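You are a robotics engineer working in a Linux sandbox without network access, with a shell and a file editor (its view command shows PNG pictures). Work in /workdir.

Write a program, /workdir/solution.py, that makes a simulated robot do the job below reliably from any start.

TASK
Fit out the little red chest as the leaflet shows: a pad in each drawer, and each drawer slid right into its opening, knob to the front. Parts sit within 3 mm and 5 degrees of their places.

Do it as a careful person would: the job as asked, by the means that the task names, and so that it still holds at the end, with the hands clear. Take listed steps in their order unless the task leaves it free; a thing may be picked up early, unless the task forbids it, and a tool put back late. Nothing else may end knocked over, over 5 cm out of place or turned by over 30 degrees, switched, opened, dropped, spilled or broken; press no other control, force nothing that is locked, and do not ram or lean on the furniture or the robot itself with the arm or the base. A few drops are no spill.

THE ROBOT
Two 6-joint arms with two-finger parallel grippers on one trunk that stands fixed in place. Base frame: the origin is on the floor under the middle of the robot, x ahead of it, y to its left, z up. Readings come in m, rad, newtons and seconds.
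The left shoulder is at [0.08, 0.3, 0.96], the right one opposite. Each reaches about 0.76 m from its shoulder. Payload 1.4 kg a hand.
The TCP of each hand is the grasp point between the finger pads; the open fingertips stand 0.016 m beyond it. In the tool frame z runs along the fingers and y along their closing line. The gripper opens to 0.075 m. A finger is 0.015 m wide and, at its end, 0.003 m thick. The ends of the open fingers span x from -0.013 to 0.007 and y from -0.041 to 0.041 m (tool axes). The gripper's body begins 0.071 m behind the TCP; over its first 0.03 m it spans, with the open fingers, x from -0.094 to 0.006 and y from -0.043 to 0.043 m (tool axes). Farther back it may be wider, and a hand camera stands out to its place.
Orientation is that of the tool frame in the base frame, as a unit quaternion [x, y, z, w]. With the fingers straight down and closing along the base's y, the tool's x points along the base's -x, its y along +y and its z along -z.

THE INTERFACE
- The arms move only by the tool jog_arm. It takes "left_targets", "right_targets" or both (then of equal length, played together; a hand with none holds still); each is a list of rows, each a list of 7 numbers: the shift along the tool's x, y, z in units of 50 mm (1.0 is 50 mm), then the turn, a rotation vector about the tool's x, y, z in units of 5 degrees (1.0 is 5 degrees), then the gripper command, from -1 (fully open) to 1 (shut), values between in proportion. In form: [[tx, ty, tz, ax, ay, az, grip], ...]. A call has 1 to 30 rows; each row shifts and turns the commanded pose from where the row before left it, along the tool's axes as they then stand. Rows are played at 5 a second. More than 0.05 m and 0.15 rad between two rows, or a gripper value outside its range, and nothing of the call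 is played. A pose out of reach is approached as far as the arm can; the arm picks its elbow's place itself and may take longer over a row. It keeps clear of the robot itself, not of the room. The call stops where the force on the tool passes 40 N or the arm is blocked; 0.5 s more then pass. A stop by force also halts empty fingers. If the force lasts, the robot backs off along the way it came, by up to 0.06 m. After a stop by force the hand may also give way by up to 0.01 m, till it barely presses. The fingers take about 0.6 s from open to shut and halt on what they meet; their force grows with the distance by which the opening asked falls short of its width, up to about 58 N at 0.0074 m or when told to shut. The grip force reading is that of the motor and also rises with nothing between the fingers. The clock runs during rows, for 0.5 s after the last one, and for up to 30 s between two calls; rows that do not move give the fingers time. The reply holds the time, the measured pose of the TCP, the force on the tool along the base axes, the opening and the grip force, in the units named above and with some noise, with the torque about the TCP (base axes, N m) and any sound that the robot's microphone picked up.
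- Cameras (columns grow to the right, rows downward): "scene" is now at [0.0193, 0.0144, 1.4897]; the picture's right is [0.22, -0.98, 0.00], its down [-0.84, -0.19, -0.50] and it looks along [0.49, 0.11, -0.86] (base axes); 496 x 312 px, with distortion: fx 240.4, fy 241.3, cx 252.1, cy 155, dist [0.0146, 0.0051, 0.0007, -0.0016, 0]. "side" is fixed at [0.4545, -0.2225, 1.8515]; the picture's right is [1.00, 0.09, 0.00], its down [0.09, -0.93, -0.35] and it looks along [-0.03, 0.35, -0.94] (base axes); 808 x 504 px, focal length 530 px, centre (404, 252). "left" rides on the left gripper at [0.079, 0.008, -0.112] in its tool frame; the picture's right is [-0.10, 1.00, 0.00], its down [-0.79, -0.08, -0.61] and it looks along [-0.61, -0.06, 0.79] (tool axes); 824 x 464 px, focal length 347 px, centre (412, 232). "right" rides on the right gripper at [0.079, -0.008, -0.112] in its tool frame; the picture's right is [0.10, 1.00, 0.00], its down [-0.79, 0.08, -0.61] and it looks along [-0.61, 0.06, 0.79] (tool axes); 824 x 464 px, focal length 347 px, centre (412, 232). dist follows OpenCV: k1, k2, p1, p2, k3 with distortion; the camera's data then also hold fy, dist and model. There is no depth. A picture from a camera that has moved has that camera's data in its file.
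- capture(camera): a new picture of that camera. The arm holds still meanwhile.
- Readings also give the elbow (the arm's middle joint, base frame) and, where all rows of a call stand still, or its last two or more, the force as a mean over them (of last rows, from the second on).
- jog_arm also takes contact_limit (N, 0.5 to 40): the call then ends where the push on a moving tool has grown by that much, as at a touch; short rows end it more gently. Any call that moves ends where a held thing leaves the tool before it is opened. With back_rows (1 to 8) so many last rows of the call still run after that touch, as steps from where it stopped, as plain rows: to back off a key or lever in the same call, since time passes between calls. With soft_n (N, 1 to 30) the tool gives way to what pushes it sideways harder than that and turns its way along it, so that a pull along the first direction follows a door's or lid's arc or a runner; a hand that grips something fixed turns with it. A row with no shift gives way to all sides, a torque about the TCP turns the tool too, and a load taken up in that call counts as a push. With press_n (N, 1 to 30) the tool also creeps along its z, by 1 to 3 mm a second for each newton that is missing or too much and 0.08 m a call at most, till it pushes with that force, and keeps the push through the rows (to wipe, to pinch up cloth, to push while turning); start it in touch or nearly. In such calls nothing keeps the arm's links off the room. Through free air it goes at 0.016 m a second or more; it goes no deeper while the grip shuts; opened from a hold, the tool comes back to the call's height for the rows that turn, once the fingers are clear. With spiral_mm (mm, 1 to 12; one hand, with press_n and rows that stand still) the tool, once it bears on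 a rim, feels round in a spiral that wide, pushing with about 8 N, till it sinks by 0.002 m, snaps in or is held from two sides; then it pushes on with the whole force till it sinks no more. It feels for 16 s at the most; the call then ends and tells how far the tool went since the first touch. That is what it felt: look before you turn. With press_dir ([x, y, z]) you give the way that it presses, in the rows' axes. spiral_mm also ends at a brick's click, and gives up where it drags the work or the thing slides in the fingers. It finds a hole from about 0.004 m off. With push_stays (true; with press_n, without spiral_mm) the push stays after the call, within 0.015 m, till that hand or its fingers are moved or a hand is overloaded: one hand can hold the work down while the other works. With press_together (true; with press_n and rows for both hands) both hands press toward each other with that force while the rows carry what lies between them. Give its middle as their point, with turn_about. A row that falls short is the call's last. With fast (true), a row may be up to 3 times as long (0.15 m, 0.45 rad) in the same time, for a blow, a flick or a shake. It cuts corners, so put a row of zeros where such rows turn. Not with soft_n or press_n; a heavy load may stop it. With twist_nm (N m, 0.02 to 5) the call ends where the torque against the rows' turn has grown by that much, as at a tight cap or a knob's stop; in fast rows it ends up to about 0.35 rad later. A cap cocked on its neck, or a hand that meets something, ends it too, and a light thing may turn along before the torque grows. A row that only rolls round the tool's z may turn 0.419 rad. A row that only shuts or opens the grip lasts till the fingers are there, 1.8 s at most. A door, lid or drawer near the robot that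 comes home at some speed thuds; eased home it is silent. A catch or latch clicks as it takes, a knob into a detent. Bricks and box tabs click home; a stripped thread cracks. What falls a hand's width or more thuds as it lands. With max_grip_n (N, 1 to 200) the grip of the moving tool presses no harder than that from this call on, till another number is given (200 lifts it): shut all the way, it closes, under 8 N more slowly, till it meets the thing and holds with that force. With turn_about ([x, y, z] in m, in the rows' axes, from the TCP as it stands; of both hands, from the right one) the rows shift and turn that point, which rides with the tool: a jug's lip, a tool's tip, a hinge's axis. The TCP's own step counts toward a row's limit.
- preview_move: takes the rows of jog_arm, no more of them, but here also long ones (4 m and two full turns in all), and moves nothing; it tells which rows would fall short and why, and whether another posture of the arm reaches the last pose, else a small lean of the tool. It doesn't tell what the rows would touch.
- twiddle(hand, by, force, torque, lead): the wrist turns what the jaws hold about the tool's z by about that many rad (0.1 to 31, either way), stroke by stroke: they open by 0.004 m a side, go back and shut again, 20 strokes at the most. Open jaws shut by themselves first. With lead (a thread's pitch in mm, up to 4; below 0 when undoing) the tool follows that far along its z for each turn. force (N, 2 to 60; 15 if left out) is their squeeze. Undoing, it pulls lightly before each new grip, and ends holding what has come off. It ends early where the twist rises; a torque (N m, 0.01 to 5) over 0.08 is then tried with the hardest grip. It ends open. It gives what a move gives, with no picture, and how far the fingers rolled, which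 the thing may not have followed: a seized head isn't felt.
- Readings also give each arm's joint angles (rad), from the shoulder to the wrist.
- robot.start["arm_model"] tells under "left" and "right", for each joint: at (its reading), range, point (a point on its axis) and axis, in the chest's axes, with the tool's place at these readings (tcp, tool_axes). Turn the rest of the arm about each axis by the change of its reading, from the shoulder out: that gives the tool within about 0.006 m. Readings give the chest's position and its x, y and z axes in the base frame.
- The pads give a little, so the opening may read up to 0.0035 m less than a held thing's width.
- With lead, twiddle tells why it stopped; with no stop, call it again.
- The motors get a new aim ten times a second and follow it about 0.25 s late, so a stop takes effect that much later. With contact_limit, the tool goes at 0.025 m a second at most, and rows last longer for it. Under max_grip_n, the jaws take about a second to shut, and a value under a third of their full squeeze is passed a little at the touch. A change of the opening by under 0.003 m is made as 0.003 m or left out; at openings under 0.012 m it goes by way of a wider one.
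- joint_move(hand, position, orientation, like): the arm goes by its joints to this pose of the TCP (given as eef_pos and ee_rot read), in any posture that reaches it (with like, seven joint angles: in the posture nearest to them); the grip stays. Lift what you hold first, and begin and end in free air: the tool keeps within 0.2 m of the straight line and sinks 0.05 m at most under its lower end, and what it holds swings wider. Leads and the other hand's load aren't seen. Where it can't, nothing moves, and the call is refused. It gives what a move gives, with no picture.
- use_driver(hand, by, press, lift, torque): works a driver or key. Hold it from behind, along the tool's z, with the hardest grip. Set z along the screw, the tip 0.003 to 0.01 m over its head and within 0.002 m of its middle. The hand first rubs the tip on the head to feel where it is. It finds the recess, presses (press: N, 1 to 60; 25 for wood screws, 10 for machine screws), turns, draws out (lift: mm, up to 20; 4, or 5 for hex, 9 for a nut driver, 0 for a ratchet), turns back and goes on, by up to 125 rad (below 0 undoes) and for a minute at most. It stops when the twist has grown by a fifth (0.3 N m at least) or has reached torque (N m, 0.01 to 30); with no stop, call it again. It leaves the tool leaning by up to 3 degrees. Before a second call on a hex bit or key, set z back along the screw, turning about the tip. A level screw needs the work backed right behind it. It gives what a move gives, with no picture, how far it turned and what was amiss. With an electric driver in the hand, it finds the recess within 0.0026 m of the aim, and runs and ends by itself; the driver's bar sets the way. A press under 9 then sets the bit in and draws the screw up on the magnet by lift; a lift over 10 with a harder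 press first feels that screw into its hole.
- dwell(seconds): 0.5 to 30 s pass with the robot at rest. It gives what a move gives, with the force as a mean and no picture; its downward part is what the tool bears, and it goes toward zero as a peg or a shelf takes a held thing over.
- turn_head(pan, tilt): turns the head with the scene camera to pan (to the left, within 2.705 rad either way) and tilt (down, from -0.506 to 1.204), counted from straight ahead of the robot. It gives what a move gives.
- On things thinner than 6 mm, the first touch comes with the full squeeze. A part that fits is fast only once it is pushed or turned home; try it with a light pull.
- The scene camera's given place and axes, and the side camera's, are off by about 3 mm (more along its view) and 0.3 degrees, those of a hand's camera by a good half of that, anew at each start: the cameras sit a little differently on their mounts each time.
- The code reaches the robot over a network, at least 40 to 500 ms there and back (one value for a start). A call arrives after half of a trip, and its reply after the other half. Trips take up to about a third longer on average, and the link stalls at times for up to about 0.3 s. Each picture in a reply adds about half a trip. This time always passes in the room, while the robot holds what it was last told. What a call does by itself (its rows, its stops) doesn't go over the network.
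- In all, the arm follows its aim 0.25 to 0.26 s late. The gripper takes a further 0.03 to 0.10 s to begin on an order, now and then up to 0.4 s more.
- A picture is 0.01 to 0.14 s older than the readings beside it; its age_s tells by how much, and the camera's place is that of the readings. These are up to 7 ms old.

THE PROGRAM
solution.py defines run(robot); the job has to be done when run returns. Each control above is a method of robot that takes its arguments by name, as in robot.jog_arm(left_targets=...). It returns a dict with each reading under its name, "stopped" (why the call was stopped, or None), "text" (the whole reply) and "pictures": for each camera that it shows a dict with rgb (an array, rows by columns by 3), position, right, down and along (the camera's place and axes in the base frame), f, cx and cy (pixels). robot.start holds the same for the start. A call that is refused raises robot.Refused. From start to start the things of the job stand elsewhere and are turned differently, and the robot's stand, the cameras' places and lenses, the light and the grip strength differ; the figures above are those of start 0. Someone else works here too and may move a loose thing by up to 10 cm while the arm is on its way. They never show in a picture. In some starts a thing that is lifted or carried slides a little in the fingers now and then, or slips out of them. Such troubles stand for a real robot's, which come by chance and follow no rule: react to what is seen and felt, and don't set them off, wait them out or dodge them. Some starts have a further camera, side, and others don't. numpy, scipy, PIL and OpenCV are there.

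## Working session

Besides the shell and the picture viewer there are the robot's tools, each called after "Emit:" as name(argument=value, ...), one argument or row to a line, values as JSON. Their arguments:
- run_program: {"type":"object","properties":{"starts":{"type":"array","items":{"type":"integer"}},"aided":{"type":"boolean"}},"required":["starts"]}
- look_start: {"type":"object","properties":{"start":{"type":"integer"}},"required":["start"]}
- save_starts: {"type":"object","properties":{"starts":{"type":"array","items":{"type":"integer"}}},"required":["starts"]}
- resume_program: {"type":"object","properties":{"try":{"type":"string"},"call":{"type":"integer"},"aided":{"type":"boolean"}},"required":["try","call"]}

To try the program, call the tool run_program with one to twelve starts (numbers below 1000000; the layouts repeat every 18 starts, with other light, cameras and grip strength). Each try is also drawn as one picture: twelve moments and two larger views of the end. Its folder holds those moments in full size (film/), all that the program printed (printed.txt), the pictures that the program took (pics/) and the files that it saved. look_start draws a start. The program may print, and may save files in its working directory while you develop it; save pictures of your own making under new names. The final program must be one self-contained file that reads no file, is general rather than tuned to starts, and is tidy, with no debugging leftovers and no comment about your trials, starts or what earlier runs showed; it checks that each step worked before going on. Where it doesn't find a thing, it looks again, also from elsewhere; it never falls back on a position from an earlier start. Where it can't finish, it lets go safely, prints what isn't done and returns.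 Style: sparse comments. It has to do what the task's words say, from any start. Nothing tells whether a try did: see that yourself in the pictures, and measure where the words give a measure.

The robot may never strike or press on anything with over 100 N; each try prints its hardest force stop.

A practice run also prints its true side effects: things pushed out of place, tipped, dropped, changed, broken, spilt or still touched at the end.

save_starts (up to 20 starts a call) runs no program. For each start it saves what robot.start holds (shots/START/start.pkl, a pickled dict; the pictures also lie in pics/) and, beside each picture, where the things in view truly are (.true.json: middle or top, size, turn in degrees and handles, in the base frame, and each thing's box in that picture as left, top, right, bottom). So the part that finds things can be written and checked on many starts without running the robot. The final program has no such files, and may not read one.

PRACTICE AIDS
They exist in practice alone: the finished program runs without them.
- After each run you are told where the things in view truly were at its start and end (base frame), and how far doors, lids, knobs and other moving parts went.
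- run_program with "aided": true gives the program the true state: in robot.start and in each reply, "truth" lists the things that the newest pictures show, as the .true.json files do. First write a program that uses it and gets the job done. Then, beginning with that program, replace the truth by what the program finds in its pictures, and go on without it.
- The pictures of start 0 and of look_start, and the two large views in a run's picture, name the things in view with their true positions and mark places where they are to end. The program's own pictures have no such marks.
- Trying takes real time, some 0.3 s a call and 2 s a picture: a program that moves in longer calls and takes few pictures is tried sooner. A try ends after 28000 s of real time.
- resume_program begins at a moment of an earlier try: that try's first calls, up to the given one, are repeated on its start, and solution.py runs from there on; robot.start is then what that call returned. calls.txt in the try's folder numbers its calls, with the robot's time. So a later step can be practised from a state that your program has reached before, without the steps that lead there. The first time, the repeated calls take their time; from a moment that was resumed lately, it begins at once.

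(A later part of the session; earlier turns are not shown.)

View /workdir/dev/a.png

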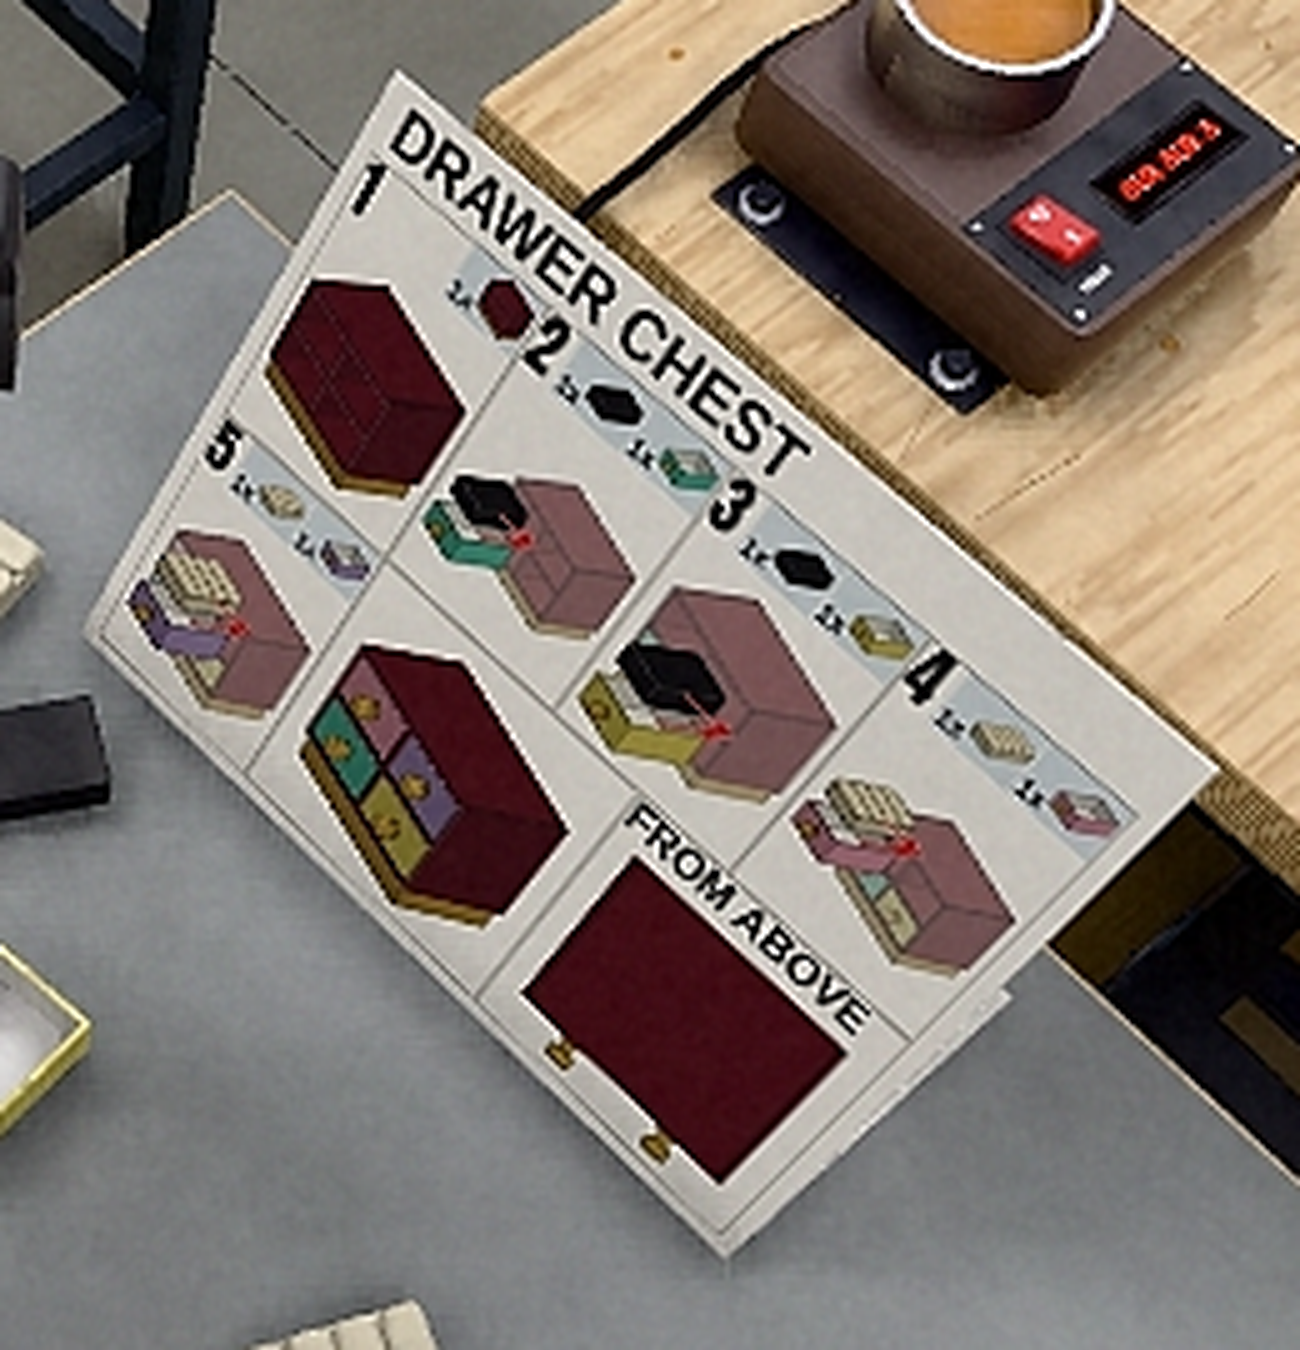

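```bash
cd /workdir; python3 -c "
from PIL import Image
for g in range(3):
    W=Image.new('RGB',(808*2,504*3))
    for i in range(6):
        im=Image.open(f'shots/{g*6+i}/pics/000_side.png'); W.paste(im,((i%2)*808,(i//2)*504)); print(im.size)
    W.save(f'dev/side{g}.png')
W=Image.new('RGB',(496*4,312*5))
for i in range(18):
    im=Image.open(f'shots/{i}/pics/000_scene.png'); W.paste(im,((i%4)*496,(i//4)*312));print(im.size)
W.save('dev/scenes.png')
"
```

```text
(808, 504)
(808, 504)
(808, 504)
(808, 504)
(808, 504)
(808, 504)
(808, 504)
(808, 504)
(808, 504)
(808, 504)
(808, 504)
(808, 504)
(808, 504)
(808, 504)
(808, 504)
(808, 504)
(808, 504)
(808, 504)
(496, 312)
(496, 312)
(496, 312)
(496, 312)
(496, 312)
(496, 312)
(496, 312)
(496, 312)
(496, 312)
(496, 312)
(496, 312)
(496, 312)
(496, 312)
(496, 312)
(496, 312)
(496, 312)
(496, 312)
(496, 312)
```

View /workdir/dev/side0.png

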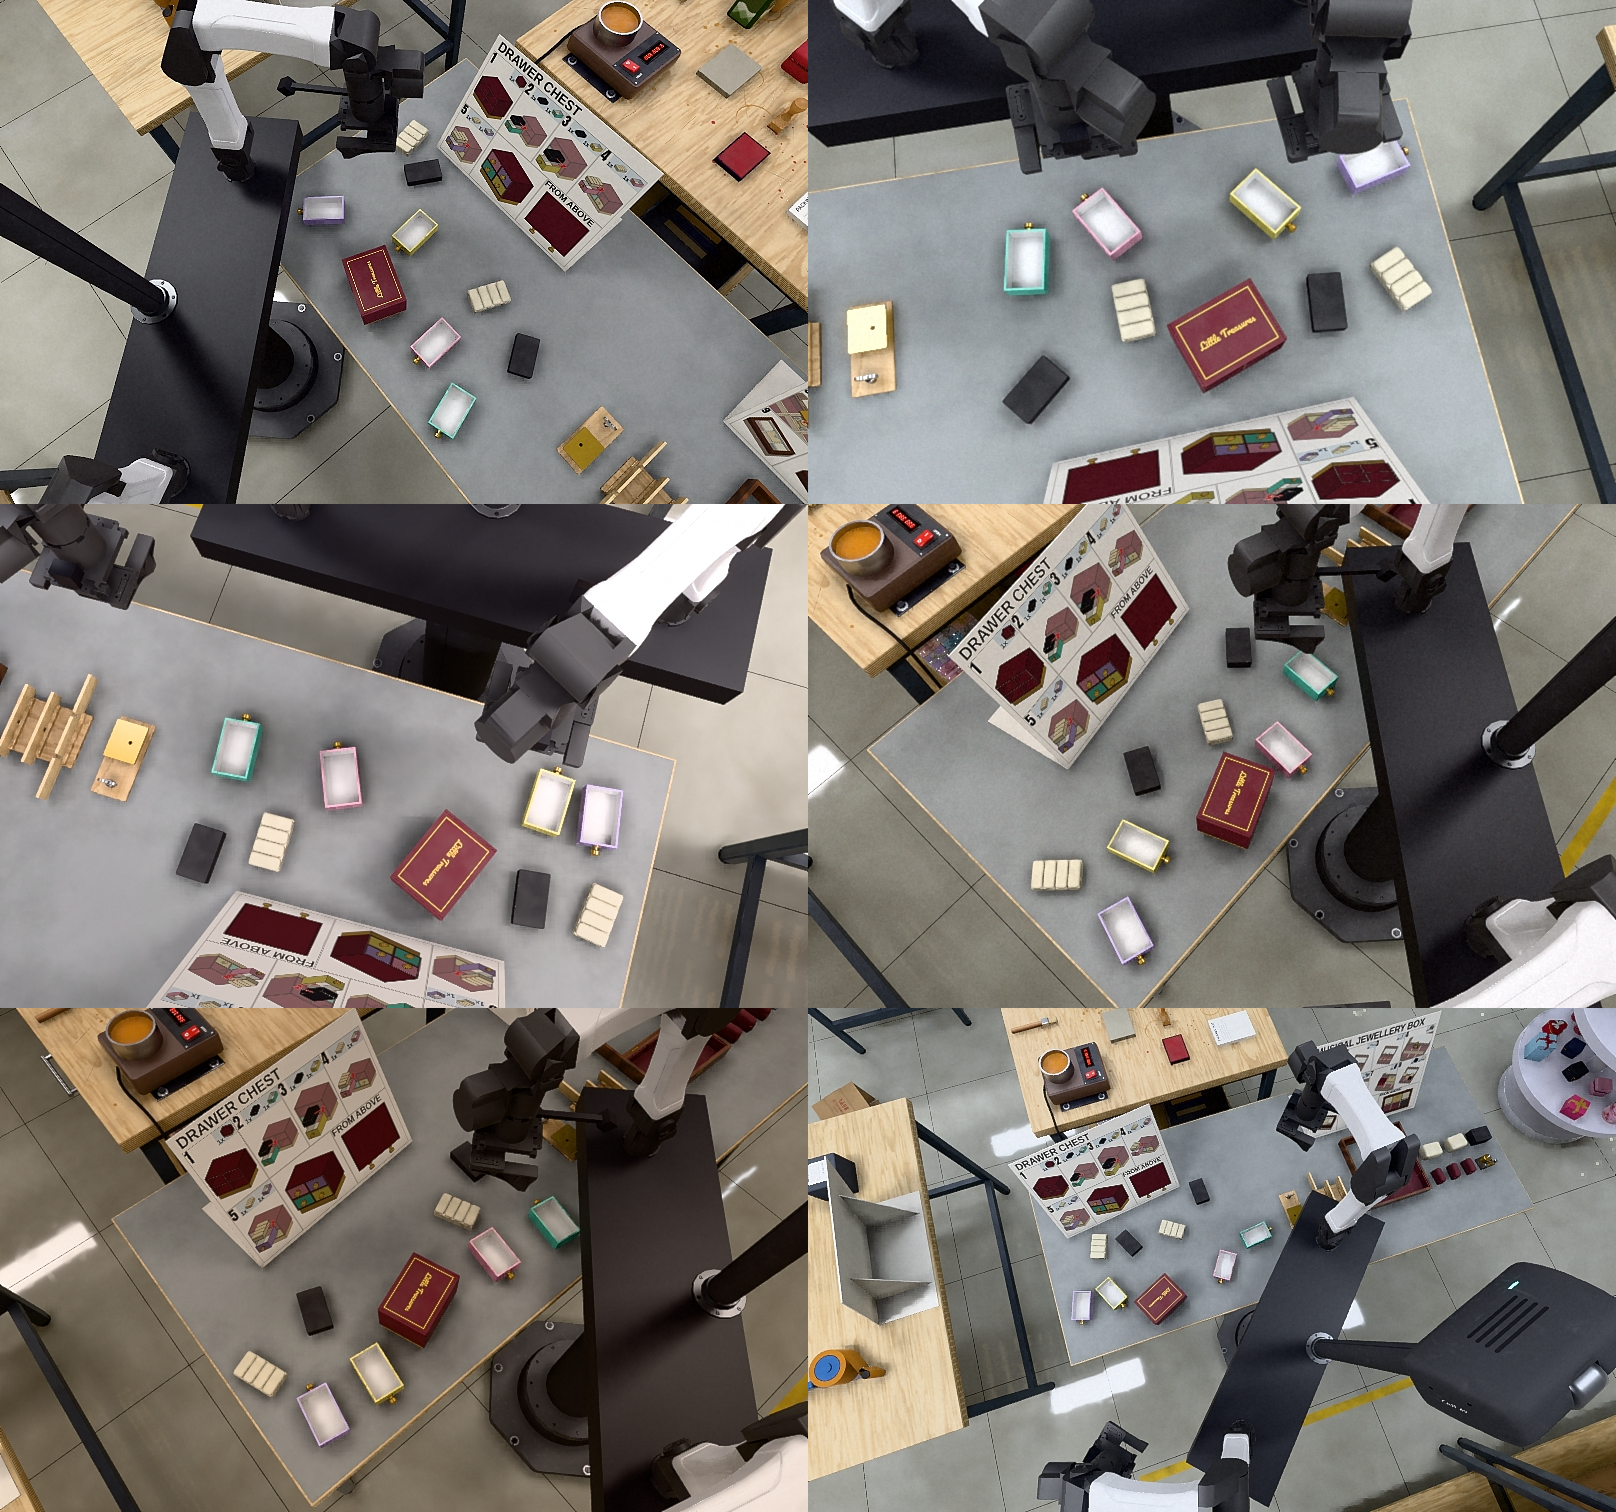

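View /workdir/dev/scenes.png

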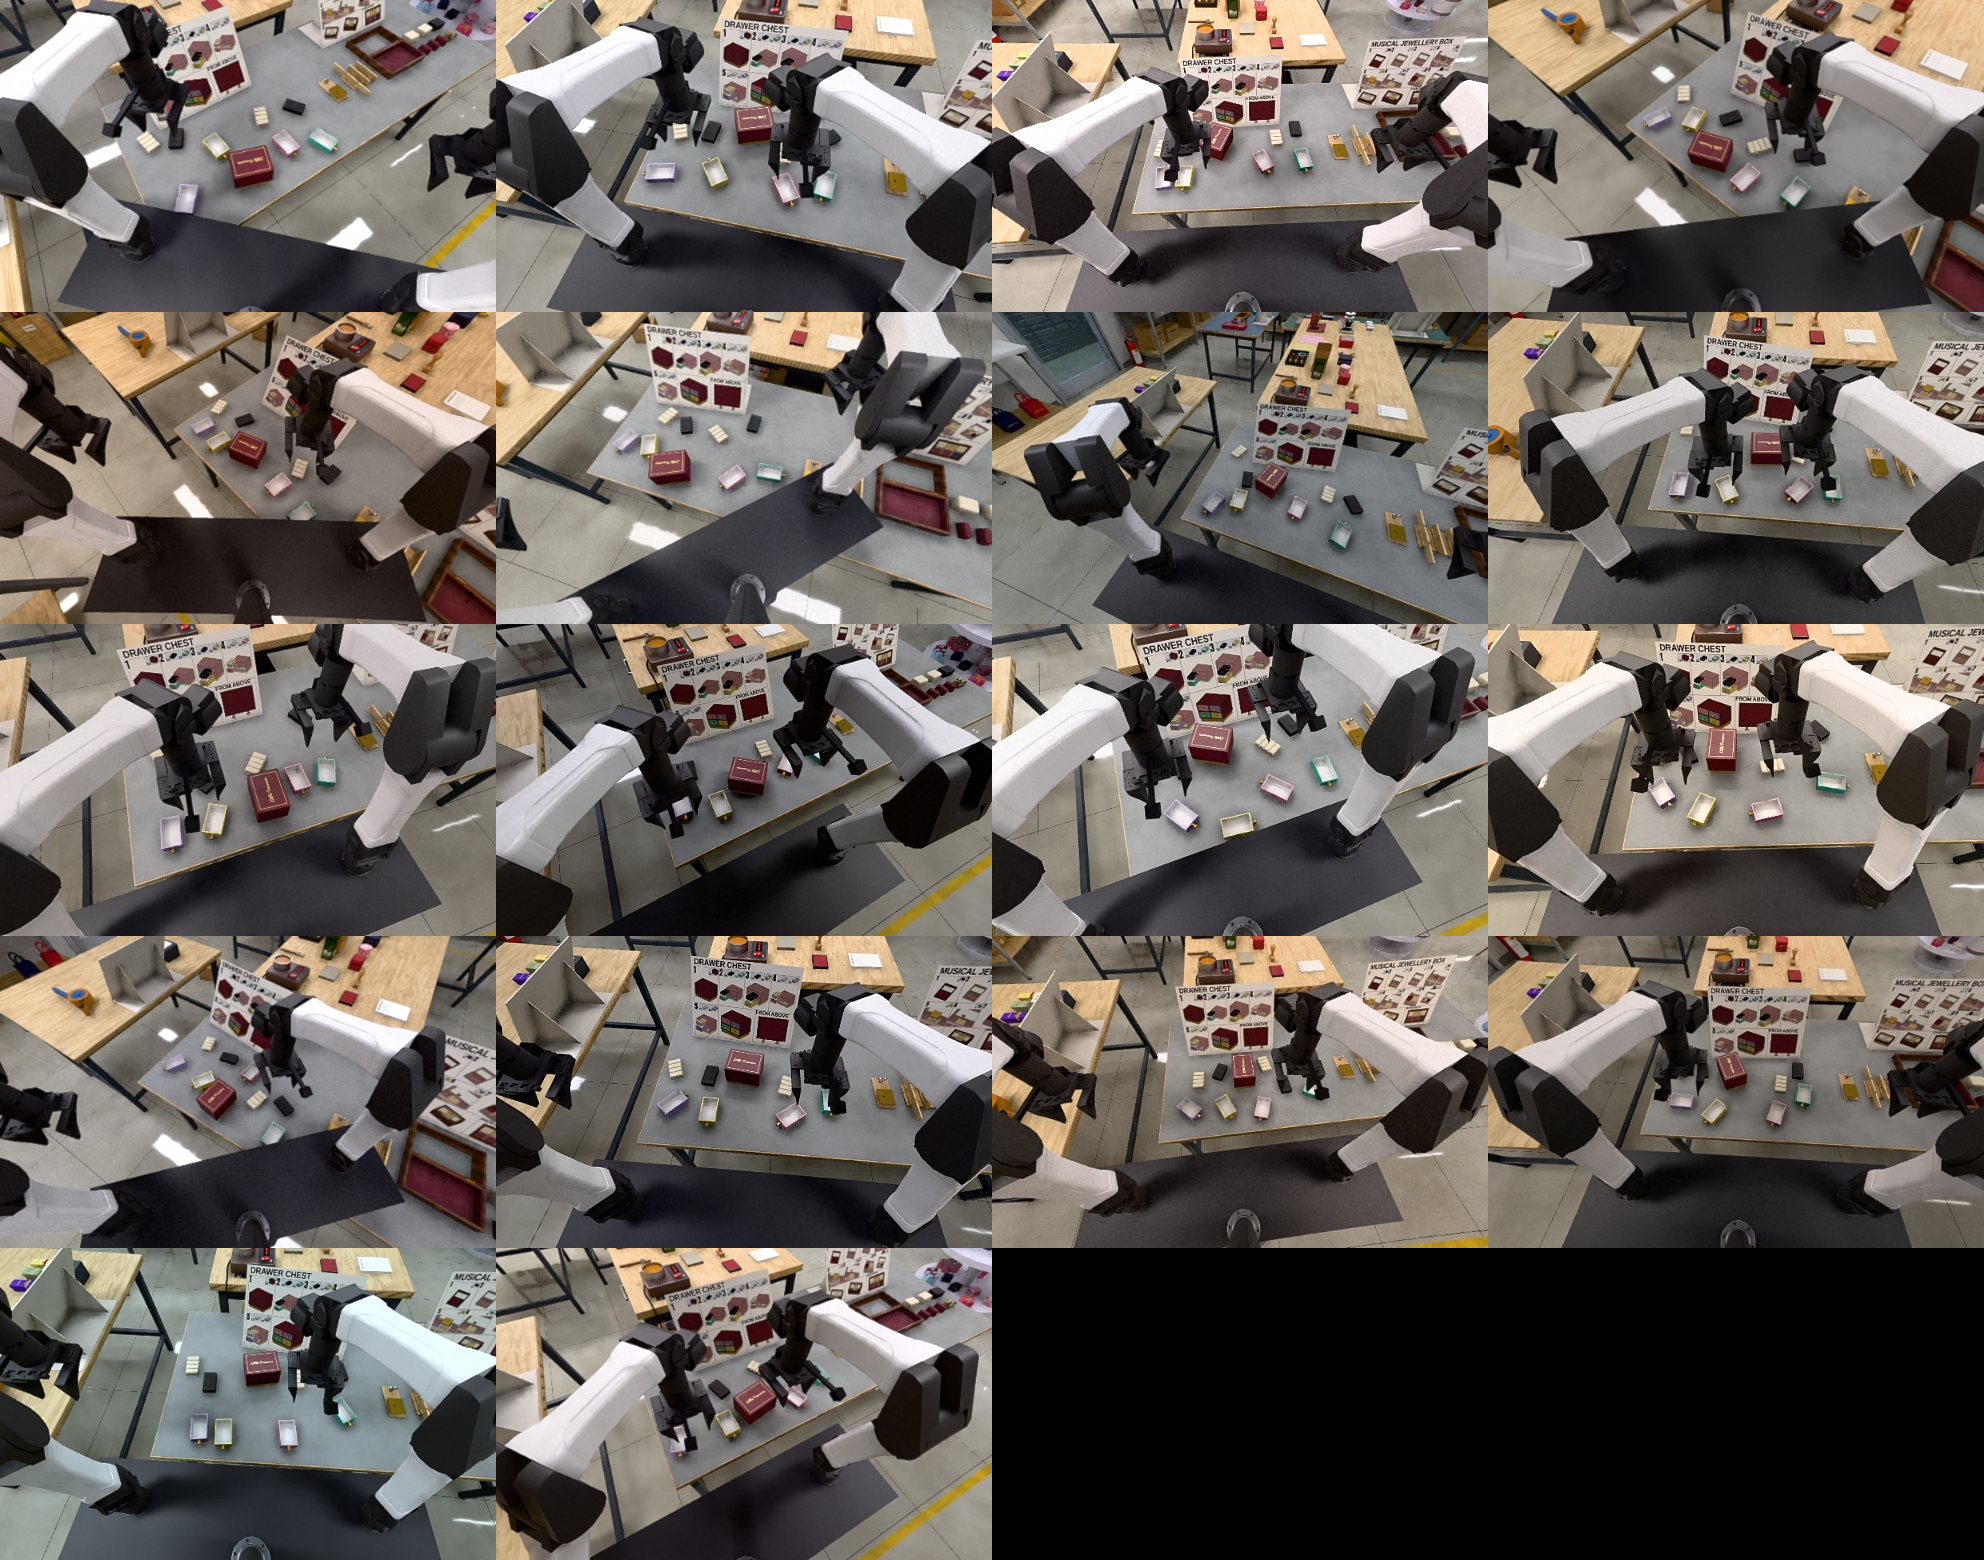

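```bash
cd /workdir; cat > dev/kin.py <<'E'
import numpy as np
from scipy.spatial.transform import Rotation as Rot

SIGN = {"left": 1.0, "right": -1.0}
UPPER, FORE, FORE_BEND, WRIST, HAND, HAND_OFFSET = 0.264, 0.2522, 0.2403, 0.074, 0.1662, 0.0446
LOW = np.array([-2.58, -1.536, 0.26, -1.536, 0.035, -2.059])
HIGH = np.array([2.58, 2.059, 3.054, 1.536, 3.107, 2.059])

def rot(v): return Rot.from_rotvec(v).as_matrix()
def rotvec(R): return Rot.from_matrix(R).as_rotvec()
def rx(a): c,s=np.cos(a),np.sin(a); return np.array([[1,0,0],[0,c,-s],[0,s,c]])
def ry(a): c,s=np.cos(a),np.sin(a); return np.array([[c,0,s],[0,1,0],[-s,0,c]])
def rz(a): c,s=np.cos(a),np.sin(a); return np.array([[c,-s,0],[s,c,0],[0,0,1]])
def pose(R,p):
    T=np.eye(4); T[:3,:3]=R; T[:3,3]=p; return T
def inv(T): return pose(T[:3,:3].T,-T[:3,:3].T@T[:3,3])
def fk(hand,q):
    s=SIGN[hand]
    R=rz(-s*q[0]); p=np.array([0.06,0.3*s,0.96])+R@[0.02,0,0]
    R=R@ry(q[1]); p=p+R[:,2]*UPPER
    R=R@ry(q[2]); p=p+R@ry(-FORE_BEND)@[0,0,FORE]
    R=R@ry(q[3]); p=p+R[:,2]*WRIST
    R=R@rx(-s*(q[4]-np.pi/2))@rz(-s*q[5])
    return pose(R,p+R@[HAND_OFFSET,0,HAND])
def ik(hand,T):
    s=SIGN[hand]; R=T[:3,:3]
    w=T[:3,3]-R@[HAND_OFFSET,0,HAND]-[0.06,0.3*s,0.96]
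    yaw=np.arctan2(w[1],w[0]); A=rz(-yaw)@R
    pitch=np.arctan2(A[0,2],A[2,2])%(2*np.pi); side=-np.arcsin(np.clip(A[1,2],-1,1))
    B=rx(-side)@ry(-pitch)@A; roll=np.arctan2(B[1,0],B[0,0])
    r=np.hypot(w[0],w[1])-0.02-WRIST*np.sin(pitch); z=w[2]-WRIST*np.cos(pitch)
    c=(r*r+z*z-UPPER**2-FORE**2)/(2*UPPER*FORE)
    if abs(c)>1: return None
    e=np.arccos(c); q2=np.arctan2(r,z)-np.arctan2(FORE*np.sin(e),UPPER+FORE*c)
    return np.array([-s*yaw,q2,e+FORE_BEND,pitch-q2-e-FORE_BEND,np.pi/2-s*side,-s*roll])
def tool(yaw,lean=0.0):
    "fingers down, camera looking along yaw; lean>0 points the fingers that way"
    return rz(yaw)@ry(np.pi-lean)
if __name__=='__main__':
    import pickle
    for s in range(0,18,3):
        st=pickle.load(open(f'/workdir/shots/{s}/start.pkl','rb'))
        for h in SIGN:
            q=np.delete(st[h+'_joint angles'],2); T=fk(h,q)
            M=pose(Rot.from_quat(st[h+'_ee_rot']).as_matrix(),st[h+'_eef_pos'])
            print(s,h,np.round((T[:3,3]-M[:3,3])*1000,1),np.round(np.degrees(rotvec(T[:3,:3].T@M[:3,:3])),2),np.round(ik(h,T)-q,4))
E
python3 dev/kin.py
cat > solution.py <<'E'
import sys, time, pickle
sys.path.insert(0,'/workdir/dev')
import numpy as np
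from kin import *
np.set_printoptions(precision=4,suppress=True,linewidth=160)
def meas(r,h): return pose(Rot.from_quat(r[h+'_ee_rot']).as_matrix(),r[h+'_eef_pos'])
def rows(A,B,grip,step=0.03,ang=0.12):
    d=B[:3,3]-A[:3,3]; w=rotvec(A[:3,:3].T@B[:3,:3])
    n=int(max(1,np.ceil(np.linalg.norm(d)/step),np.ceil(np.linalg.norm(w)/ang)))
    out=[];R=A[:3,:3]
    for i in range(n):
        out.append([*(R.T@d/n/0.05),*(np.degrees(w/n)/5),grip]); R=R@rot(w/n)
    return np.array(out).tolist()
def run(robot):
    print([a for a in dir(robot) if not a.startswith('_')])
    r=robot.start
    print(r.get('truth'))
    h='left'
    cmd=meas(r,h)
    def go(T,g=-1,**k):
        nonlocal cmd,r
        t=time.time()
        r=robot.jog_arm(**{h+'_targets':rows(cmd,T,g)},**k); cmd=T
        M=meas(r,h)
        print('t %.1f'%(time.time()-t),r['clock'],'err mm',(M[:3,3]-T[:3,3])*1000,'deg',np.degrees(rotvec(M[:3,:3]@T[:3,:3].T)),r['stopped'],list(r['pictures']),r[h+'_force'])
    go(pose(tool(0),[0.40,0.15,0.95]))
    print(r['text'])
    for i in range(3): go(cmd)
    for i in range(8): go(pose(cmd[:3,:3],cmd[:3,3]+[0,0.001,0]))
    for i in range(8): go(pose(cmd[:3,:3],cmd[:3,3]+[0,0,0.001]))
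    go(pose(tool(0.15,0.3),[0.42,0.0,0.90]))
    go(pose(tool(0.19,0.6),[0.44,-0.02,0.84]))
    go(pose(tool(0.19,0.7),[0.46,-0.018,0.82]))
    t=time.time(); c=robot.capture(camera='left'); print(time.time()-t,c['text'],list(c['pictures']))
    print(robot.preview_move(left_targets=[[0,0,8,0,0,0,-1],[-5,0,0,0,0,0,-1]])['text'])
    print(robot.dwell(seconds=0.5)['text'])
E
```

```text
0 left [-0.9  0.2  0. ] [-0.05  0.03 -0.  ] [ 0. -0.  0. -0.  0.  0.]
0 right [-0.6  0.1  0.1] [0.09 0.01 0.06] [-0. -0.  0.  0.  0. -0.]
3 left [-0.5  0.4  0.4] [ 0.09 -0.01  0.  ] [-0. -0.  0. -0.  0. -0.]
3 right [-0.8  0.   0.1] [-0.    0.04  0.  ] [ 0. -0.  0. -0.  0.  0.]
6 left [-0.9 -0.4 -0.1] [ 0.02 -0.12 -0.  ] [ 0.  0.  0. -0.  0.  0.]
6 right [-0.2 -0.2  0.4] [-0.09  0.06  0.05] [ 0.  0.  0. -0.  0.  0.]
9 left [-0.6  0.4  0.1] [-0.02  0.05  0.  ] [ 0.  0. -0.  0.  0.  0.]
9 right [-0.6  0.1  0.4] [0.06 0.01 0.06] [-0.  0. -0.  0.  0. -0.]
12 left [-0.5  0.1  0.2] [-0.01 -0.    0.06] [-0. -0.  0.  0.  0.  0.]
12 right [-0.4  0.1 -0.3] [0.03 0.01 0.  ] [-0. -0. -0.  0.  0. -0.]
15 left [-0.6  0.1  0.1] [-0.06  0.    0.11] [ 0. -0. -0.  0.  0.  0.]
15 right [-0.   0.3  0.4] [-0.09  0.1   0.11] [-0. -0. -0.  0.  0. -0.]
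```

Emit:
run_program(
  starts=[16],
  aided=true,
)

```text
start 16: the program ran to its end; ended at 27 s after 26 calls; force stops 0; side effects: none; picture: runs/002_start16/film.png
truly, at the start (base frame, m): drawer chest case middle [0.543, -0.002, 0.785], turned -79.0 degrees; card drawer middle [0.393, -0.301, 0.755], turned -61.0 degrees; brooch pad middle [0.496, 0.193, 0.751], turned 93.0 degrees; card drawer middle [0.285, 0.114, 0.755], turned -85.0 degrees; brooch pad middle [0.577, -0.312, 0.751], turned -81.0 degrees; card drawer middle [0.295, -0.104, 0.755], turned -84.0 degrees; ring pad middle [0.571, 0.272, 0.751], turned -85.0 degrees; card drawer middle [0.298, 0.198, 0.755], turned -83.0 degrees; ring pad middle [0.529, -0.144, 0.751], turned -87.0 degrees
truly, at the end (base frame, m): drawer chest case middle [0.543, -0.002, 0.785], turned -79.0 degrees; card drawer middle [0.393, -0.301, 0.755], turned -61.0 degrees; brooch pad middle [0.496, 0.193, 0.751], turned 93.0 degrees; card drawer middle [0.285, 0.114, 0.755], turned -85.0 degrees; brooch pad middle [0.577, -0.312, 0.751], turned -81.0 degrees; card drawer middle [0.295, -0.104, 0.755], turned -84.0 degrees; ring pad middle [0.571, 0.272, 0.751], turned -85.0 degrees; card drawer middle [0.298, 0.198, 0.755], turned -83.0 degrees; ring pad middle [0.529, -0.144, 0.751], turned -87.0 degrees; leaflet middle [0.762, -0.135, 0.873], turned -96.0 degrees
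2292 -0.2292 -0.    ] None [] [-1.8, -0.2, 0.7]
t 0.6 9.7 err mm [-0.1 -1.5  1.8] deg [-0.3438 -0.3438  0.1146] None [] [0.5, -0.6, 1.2]
t 0.5 10.6 err mm [ 0.  -2.3  1.7] deg [-0.3438 -0.3438  0.1146] None [] [-0.5, -0.2, 0.5]
t 0.5 11.5 err mm [ 0.2 -2.9  1.7] deg [-0.3438 -0.3438 -0.    ] None [] [0.0, -0.6, 0.9]
t 0.7 12.5 err mm [-0.6 -2.4  0.5] deg [-0.2292  0.     -0.    ] None [] [-1.3, 0.1, -0.3]
t 0.5 13.4 err mm [-1.1 -2.5  0.1] deg [-0.1146  0.1146  0.1146] None [] [4.6, -2.8, 2.3]
t 0.5 14.4 err mm [-1.2 -2.4 -1. ] deg [-0.1146  0.2292  0.1146] None [] [-1.7, -0.9, -0.1]
t 0.5 15.3 err mm [-1.4 -2.3 -1.8] deg [-0.1146  0.2292  0.1146] None [] [-0.2, 0.3, -0.3]
t 0.5 16.2 err mm [-1.9 -2.1 -2.7] deg [-0.      0.3438  0.1146] None [] [-1.8, 0.0, -1.7]
t 0.6 17.2 err mm [-1.6 -1.8 -3.4] deg [-0.      0.3438  0.1146] None [] [-2.7, 1.4, -1.5]
t 0.8 18.1 err mm [-2.5 -1.3 -4.2] deg [-0.      0.4584  0.1146] None [] [-1.1, 0.6, -1.4]
t 0.5 19.1 err mm [-1.7 -1.8 -3.2] deg [-0.      0.3438  0.1146] None [] [-2.2, -0.2, -1.6]
t 0.5 20.0 err mm [-2.2 -1.4 -3.7] deg [-0.      0.3438  0.1146] None [] [-1.5, 0.1, -2.4]
t 0.5 21.0 err mm [-1.6 -1.5 -2.8] deg [-0.      0.3438  0.1146] None [] [1.5, -1.1, -0.7]
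t 1.1 22.9 err mm [-3.5  3.   2.7] deg [-0.0305  0.5851 -0.2414] None [] [-2.8, 2.8, -0.1]
t 0.8 24.0 err mm [-8.8  8.9 32.4] deg [-1.9014  7.9743 -1.3587] None [] [-0.2, 0.7, 2.2]
t 0.5 25.0 err mm [-28.8   7.1  52.5] deg [-2.9287 13.7504 -1.3828] None [] [1.4, -1.1, 0.7]
0.9166896343231201 taken ['left']
left hand would fall short: row 1, 2 (row 1: the arm is stretched; short by 0.109 m and 0.0 rad; no clear posture reaches the last pose from here)
clock: 26.8
left_eef_pos: [0.4311, -0.0109, 0.8723]
left_ee_rot: [-0.083, 0.971, 0.016, 0.225]
left_force: [0.3, -0.1, 0.2]
left_mean force: [0.84, -0.63, 1.4]
left_torque: [-0.02, 0.07, -0.05]
left_opening: 0.0749
left_finger_force: 0.0
left_joint angles: [0.75, 0.714, 0.0, 1.288, 0.845, 1.923, 0.866]
left_elbow: [0.2008, 0.1678, 1.1598]
right_eef_pos: [0.3099, -0.1264, 0.9864]
right_ee_rot: [-0.001, 1.0, -0.001, 0.004]
right_force: [0.0, -0.5, -0.4]
right_mean force: [0.19, -0.13, 0.28]
right_torque: [0.02, 0.02, -0.02]
right_opening: 0.0749
right_finger_force: 0.0
right_joint angles: [0.538, 0.262, 0.0, 1.503, 1.372, 1.576, 0.536]
right_elbow: [0.1358, -0.2551, 1.2149]
chest position: [-0.0, -0.0001, 0.9599]
chest axes: [[1.0, 0.0, 0.0], [0.0, 1.0, 0.0], [0.0, 0.0, 1.0]]
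head pan, tilt: [0.059, 1.072]
```

```bash
cd /workdir; ls -R runs/002_start16 | head -50; cut -c1-600 runs/002_start16/printed.txt | head -42; cat runs/002_start16/calls.txt | cut -c1-200 | tail -8
```

```text
runs/002_start16:
calls.txt
film
film.png
pics
printed.txt
solution.py

runs/002_start16/film:
00_0s.png
01_0s.png
02_6s.png
03_6s.png
04_12s.png
05_12s.png
06_17s.png
07_17s.png
08_23s.png
09_23s.png
10_27s.png
11_27s.png

runs/002_start16/pics:
000_left.json
000_left.png
000_right.json
000_right.png
000_scene.json
000_scene.png
000_side.json
000_side.png
028_left.json
028_left.png
['Refused', 'start']
[{'name': 'drawer chest case', 'centre': [0.543, -0.002, 0.785], 'size': [0.127, 0.094, 0.091], 'yaw': -79.0, 'tilt': 0, 'foot_top_z': [0.74, 0.831]}, {'name': 'card drawer', 'centre': [0.393, -0.301, 0.755], 'size': [0.056, 0.105, 0.03], 'yaw': -61.0, 'tilt': 0, 'foot_top_z': [0.74, 0.77]}, {'name': 'brooch pad', 'centre': [0.496, 0.193, 0.751], 'size': [0.049, 0.083, 0.022], 'yaw': 93.0, 'tilt': 0, 'foot_top_z': [0.74, 0.762]}, {'name': 'card drawer', 'centre': [0.285, 0.114, 0.755], 'size': [0.056, 0.105, 0.03], 'yaw': -85.0, 'tilt': 0, 'foot_top_z': [0.74, 0.77]}, {'name': 'brooch pad', 'c
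t 1.8 3.1 err mm [-1.2  1.6  1.9] deg [-0.3438 -0.3438 -0.2292] None [] [-4.3, 1.9, -0.8]
clock: 3.1
left_eef_pos: [0.3988, 0.1516, 0.9519]
left_ee_rot: [0.002, 1.0, -0.003, 0.003]
left_force: [-4.3, 1.9, -0.8]
left_torque: [-0.05, 0.02, -0.05]
left_opening: 0.0749
left_finger_force: 0.0
left_joint angles: [0.37, 0.546, 0.0, 1.237, 1.351, 1.569, 0.367]
left_elbow: [0.207, 0.243, 1.1861]
right_eef_pos: [0.3101, -0.1266, 0.9864]
right_ee_rot: [-0.001, 1.0, -0.001, 0.004]
right_force: [0.7, -0.3, 0.9]
right_torque: [0.03, 0.01, 0.01]
right_opening: 0.0749
right_finger_force: 0.0
right_joint angles: [0.536, 0.262, 0.0, 1.503, 1.372, 1.576, 0.536]
right_elbow: [0.1358, -0.2551, 1.2149]
left joints allow a turn about the tool's z of: [2.443, -1.745]
chest position: [-0.0, -0.0001, 0.9599]
chest axes: [[1.0, 0.0, 0.0], [0.0, 1.0, 0.0], [0.0, 0.0, 1.0]]
head pan, tilt: [0.059, 1.072]
t 0.5 4.0 err mm [-0.8  1.2  1.9] deg [-0.3438 -0.3438 -0.1146] None [] [-4.6, 1.7, -1.4]
t 0.5 5.0 err mm [-0.8  1.2  1.9] deg [-0.3438 -0.3438 -0.1146] None [] [-3.8, 1.9, -1.1]
t 0.5 5.9 err mm [-0.8  1.2  1.9] deg [-0.3438 -0.3438 -0.1146] None [] [-4.9, 1.0, -1.7]
t 0.9 6.8 err mm [-0.4  0.5  2. ] deg [-0.3438 -0.3438 -0.1146] None [] [1.5, -0.4, 0.6]
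t 0.6 7.8 err mm [-0.4 -0.4  1.8] deg [-0.2292 -0.2292 -0.1146] None [] [-0.4, 0.0, 1.0]
t 0.6 8.7 err mm [-0.2 -0.8  1.8] deg [-0.2292 -0.2292 -0.    ] None [] [-1.8, -0.2, 0.7]
t 0.6 9.7 err mm [-0.1 -1.5  1.8] deg [-0.3438 -0.3438  0.1146] None [] [0.5, -0.6, 1.2]
t 0.5 10.6 err mm [ 0.  -2.3  1.7] deg [-0.3438 -0.3438  0.1146] None [] [-0.5, -0.2, 0.5]
t 0.5 11.5 err mm [ 0.2 -2.9  1.7] deg [-0.3438 -0.3438 -0.    ] None [] [0.0, -0.6, 0.9]
t 0.7 12.5 err mm [-0.6 -2.4  0.5] deg [-0.2292  0.     -0.    ] None [] [-1.3, 0.1, -0.3]
t 0.5 13.4 err mm [-1.1 -2.5  0.1] deg [-0.1146  0.1146  0.1146] None [] [4.6, -2.8, 2.3]
t 0.5 14.4 err mm [-1.2 -2.4 -1. ] deg [-0.1146  0.2292  0.1146] None [] [-1.7, -0.9, -0.1]
t 0.5 15.3 err mm [-1.4 -2.3 -1.8] deg [-0.1146  0.2292  0.1146] None [] [-0.2, 0.3, -0.3]
t 0.5 16.2 err mm [-1.9 -2.1 -2.7] deg [-0.      0.3438  0.1146] None [] [-1.8, 0.0, -1.7]
t 0.6 17.2 err mm [-1.6 -1.8 -3.4] deg [-0.      0.3438  0.1146] None [] [-2.7, 1.4, -1.5]
t 0.8 18.1 err mm [-2.5 -1.3 -4.2] deg [-0.      0.4584  0.1146] None [] [-1.1, 0.6, -1.4]
t 0.5 19.1 err mm [-1.7 -1.8 -3.2] deg [-0.      0.3438  0.1146] None [] [-2.2, -0.2, -1.6]
t 0.5 20.0 err mm [-2.2 -1.4 -3.7] deg [-0.      0.3438  0.1146] None [] [-1.5, 0.1, -2.4]
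19 20.0 s jog_arm
20 21.0 s jog_arm
21 22.9 s jog_arm
22 24.0 s jog_arm
23 25.0 s jog_arm
24 25.2 s capture
25 25.6 s preview_move
26 26.8 s dwell
```

View /workdir/runs/002_start16/film.png

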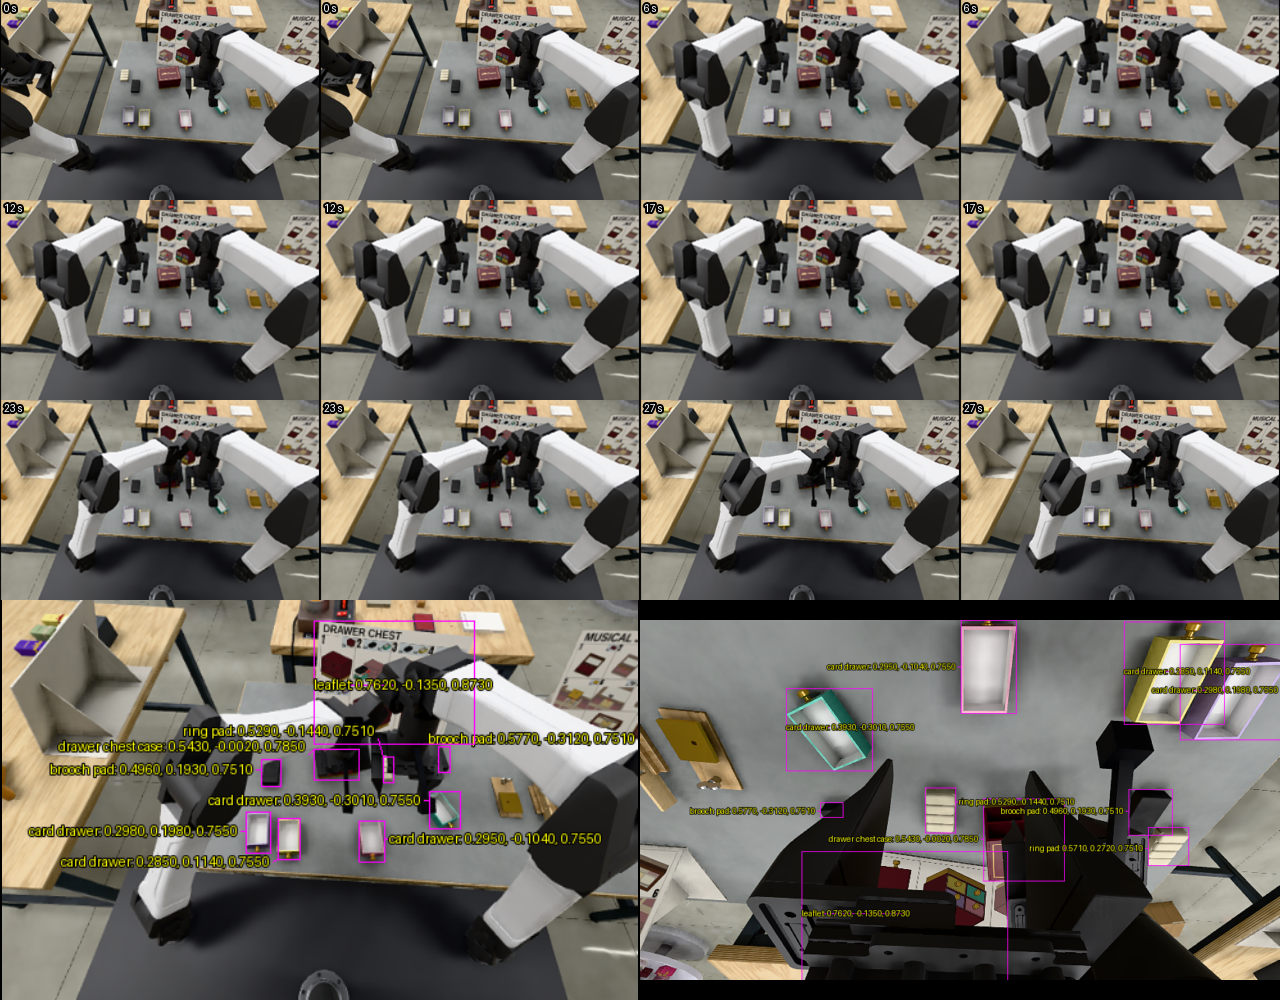

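View /workdir/runs/002_start16/pics/028_left.png

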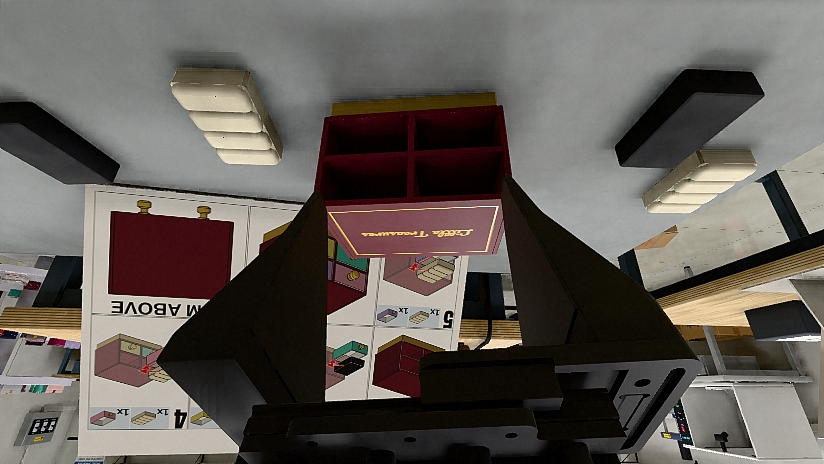

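```bash
cd /workdir; cat > dev/mot.py <<'E'
import numpy as np, time, pickle
from kin import *
np.set_printoptions(precision=4,suppress=True,linewidth=160)
def meas(r,h): return pose(Rot.from_quat(r[h+'_ee_rot']).as_matrix(),r[h+'_eef_pos'])
def rows(A,B,grip,step=0.03,ang=0.12):
    d=B[:3,3]-A[:3,3]; w=rotvec(A[:3,:3].T@B[:3,:3])
    n=int(max(1,np.ceil(np.linalg.norm(d)/step),np.ceil(np.linalg.norm(w)/ang)))
    out=[];R=A[:3,:3]
    for i in range(n):
        out.append([*(R.T@d/n/0.05),*(np.degrees(w/n)/5),grip]); R=R@rot(w/n)
    return np.array(out).tolist()
class Bot:
    def __init__(s,robot):
        s.robot=robot; s.r=robot.start; s.g={'left':-1,'right':-1}; s.n=0
        s.cmd={h:meas(s.r,h) for h in s.g}
    def at(s,h): return meas(s.r,h)
    def go(s,h,T,g=None,step=0.03,ang=0.12,frm=None,quiet=False,**k):
        if g is not None: s.g[h]=g
        R=rows(s.cmd[h] if frm is None else frm,T,s.g[h],step,ang)
        for i in range(0,len(R),30):
            s.r=s.robot.jog_arm(**{h+'_targets':R[i:i+30]},**k)
        s.cmd[h]=T; M=s.at(h)
        if not quiet: print(h,s.r['clock'],'at',M[:3,3],'err',np.round((M[:3,3]-T[:3,3])*1000,1),np.round(np.degrees(rotvec(M[:3,:3]@T[:3,:3].T)),1),s.r['stopped'],s.r[h+'_force'],s.r[h+'_opening'],s.r[h+'_finger_force'])
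        if s.r['stopped']: s.cmd[h]=M
    def shot(s,cam,tag=''):
        c=s.robot.capture(camera=cam); s.n+=1
        pickle.dump({'pic':c['pictures'][cam],'truth':c.get('truth'),'r':{k:v for k,v in s.r.items() if k not in('pictures',)},'cam':cam},open(f'shot{s.n:02d}{tag}.pkl','wb'))
        return c
    def truth(s,name,cam='scene'):
        c=s.robot.capture(camera=cam)
        o=[(t['centre'],t['yaw'],t['tilt']) for t in c['truth'] if name in t['name']]; print('   truth',name,o); return o
    def park(s,h):
        y=SIGN[h]
        s.go(h,pose(tool(0.9*y),[0.24,0.52*y,1.02]))
E
cat > solution.py <<'E'
import sys
sys.path.insert(0,'/workdir/dev')
from mot import *
def run(robot):
    b=Bot(robot); h='left'
    b.park('right'); b.park('left'); b.shot('scene')
    b.go(h,pose(tool(0),[0.40,0.15,0.95]))
    b.go(h,pose(tool(0.15,0.3),[0.42,0.0,0.88])); b.shot(h)
    b.go(h,pose(tool(0.19,0.5),[0.45,-0.02,0.82])); b.shot(h)
    b.go(h,pose(tool(0.19,0.55),[0.47,-0.018,0.80])); b.shot(h)
    b.go(h,pose(tool(0.19,0.3),[0.47,-0.018,0.79])); b.shot(h)
    b.go(h,pose(tool(-0.4,0.4),[0.46,0.03,0.80])); b.shot(h)
    b.go(h,pose(tool(0,0.),[0.40,0.03,0.86])); b.shot(h)
    b.go(h,pose(tool(0.1,0.),[0.30,-0.10,0.86]));
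    b.go(h,pose(tool(0.1,0.),[0.28,-0.104,0.81])); b.shot(h)
    b.go(h,pose(tool(-1.4,0.),[0.29,-0.104,0.81])); b.shot(h)
    b.go(h,pose(tool(0,0.),[0.40,0.19,0.86]))
    b.go(h,pose(tool(0,0.1),[0.49,0.19,0.81])); b.shot(h)
    b.go(h,pose(tool(0,0.3),[0.56,0.27,0.81])); b.shot(h)
    b.go(h,pose(tool(0,0.3),[0.50,0.1,0.90])); b.shot('scene')
    # press on the chest and turn
    b.go(h,pose(tool(-0.55,0.25),[0.53,0.005,0.87]),max_grip_n=10); b.shot(h)
    b.go(h,pose(tool(-0.55,0.25),[0.53,0.005,0.83]),contact_limit=5); b.shot(h); b.shot('side')
    b.truth('chest','side')
    T=b.cmd[h].copy(); T[2,3]-=0.006; b.go(h,T)
    for i in range(3):
        T=pose(rz(0.25)@T[:3,:3],T[:3,3]); b.go(h,T,ang=0.05); b.truth('chest','side')
    T=T.copy(); T[0,3]-=0.04; b.go(h,T,step=0.01); b.truth('chest','side'); b.shot(h)
    T=T.copy(); T[2,3]+=0.06; b.go(h,T)
E
```

```text
(no output)
```

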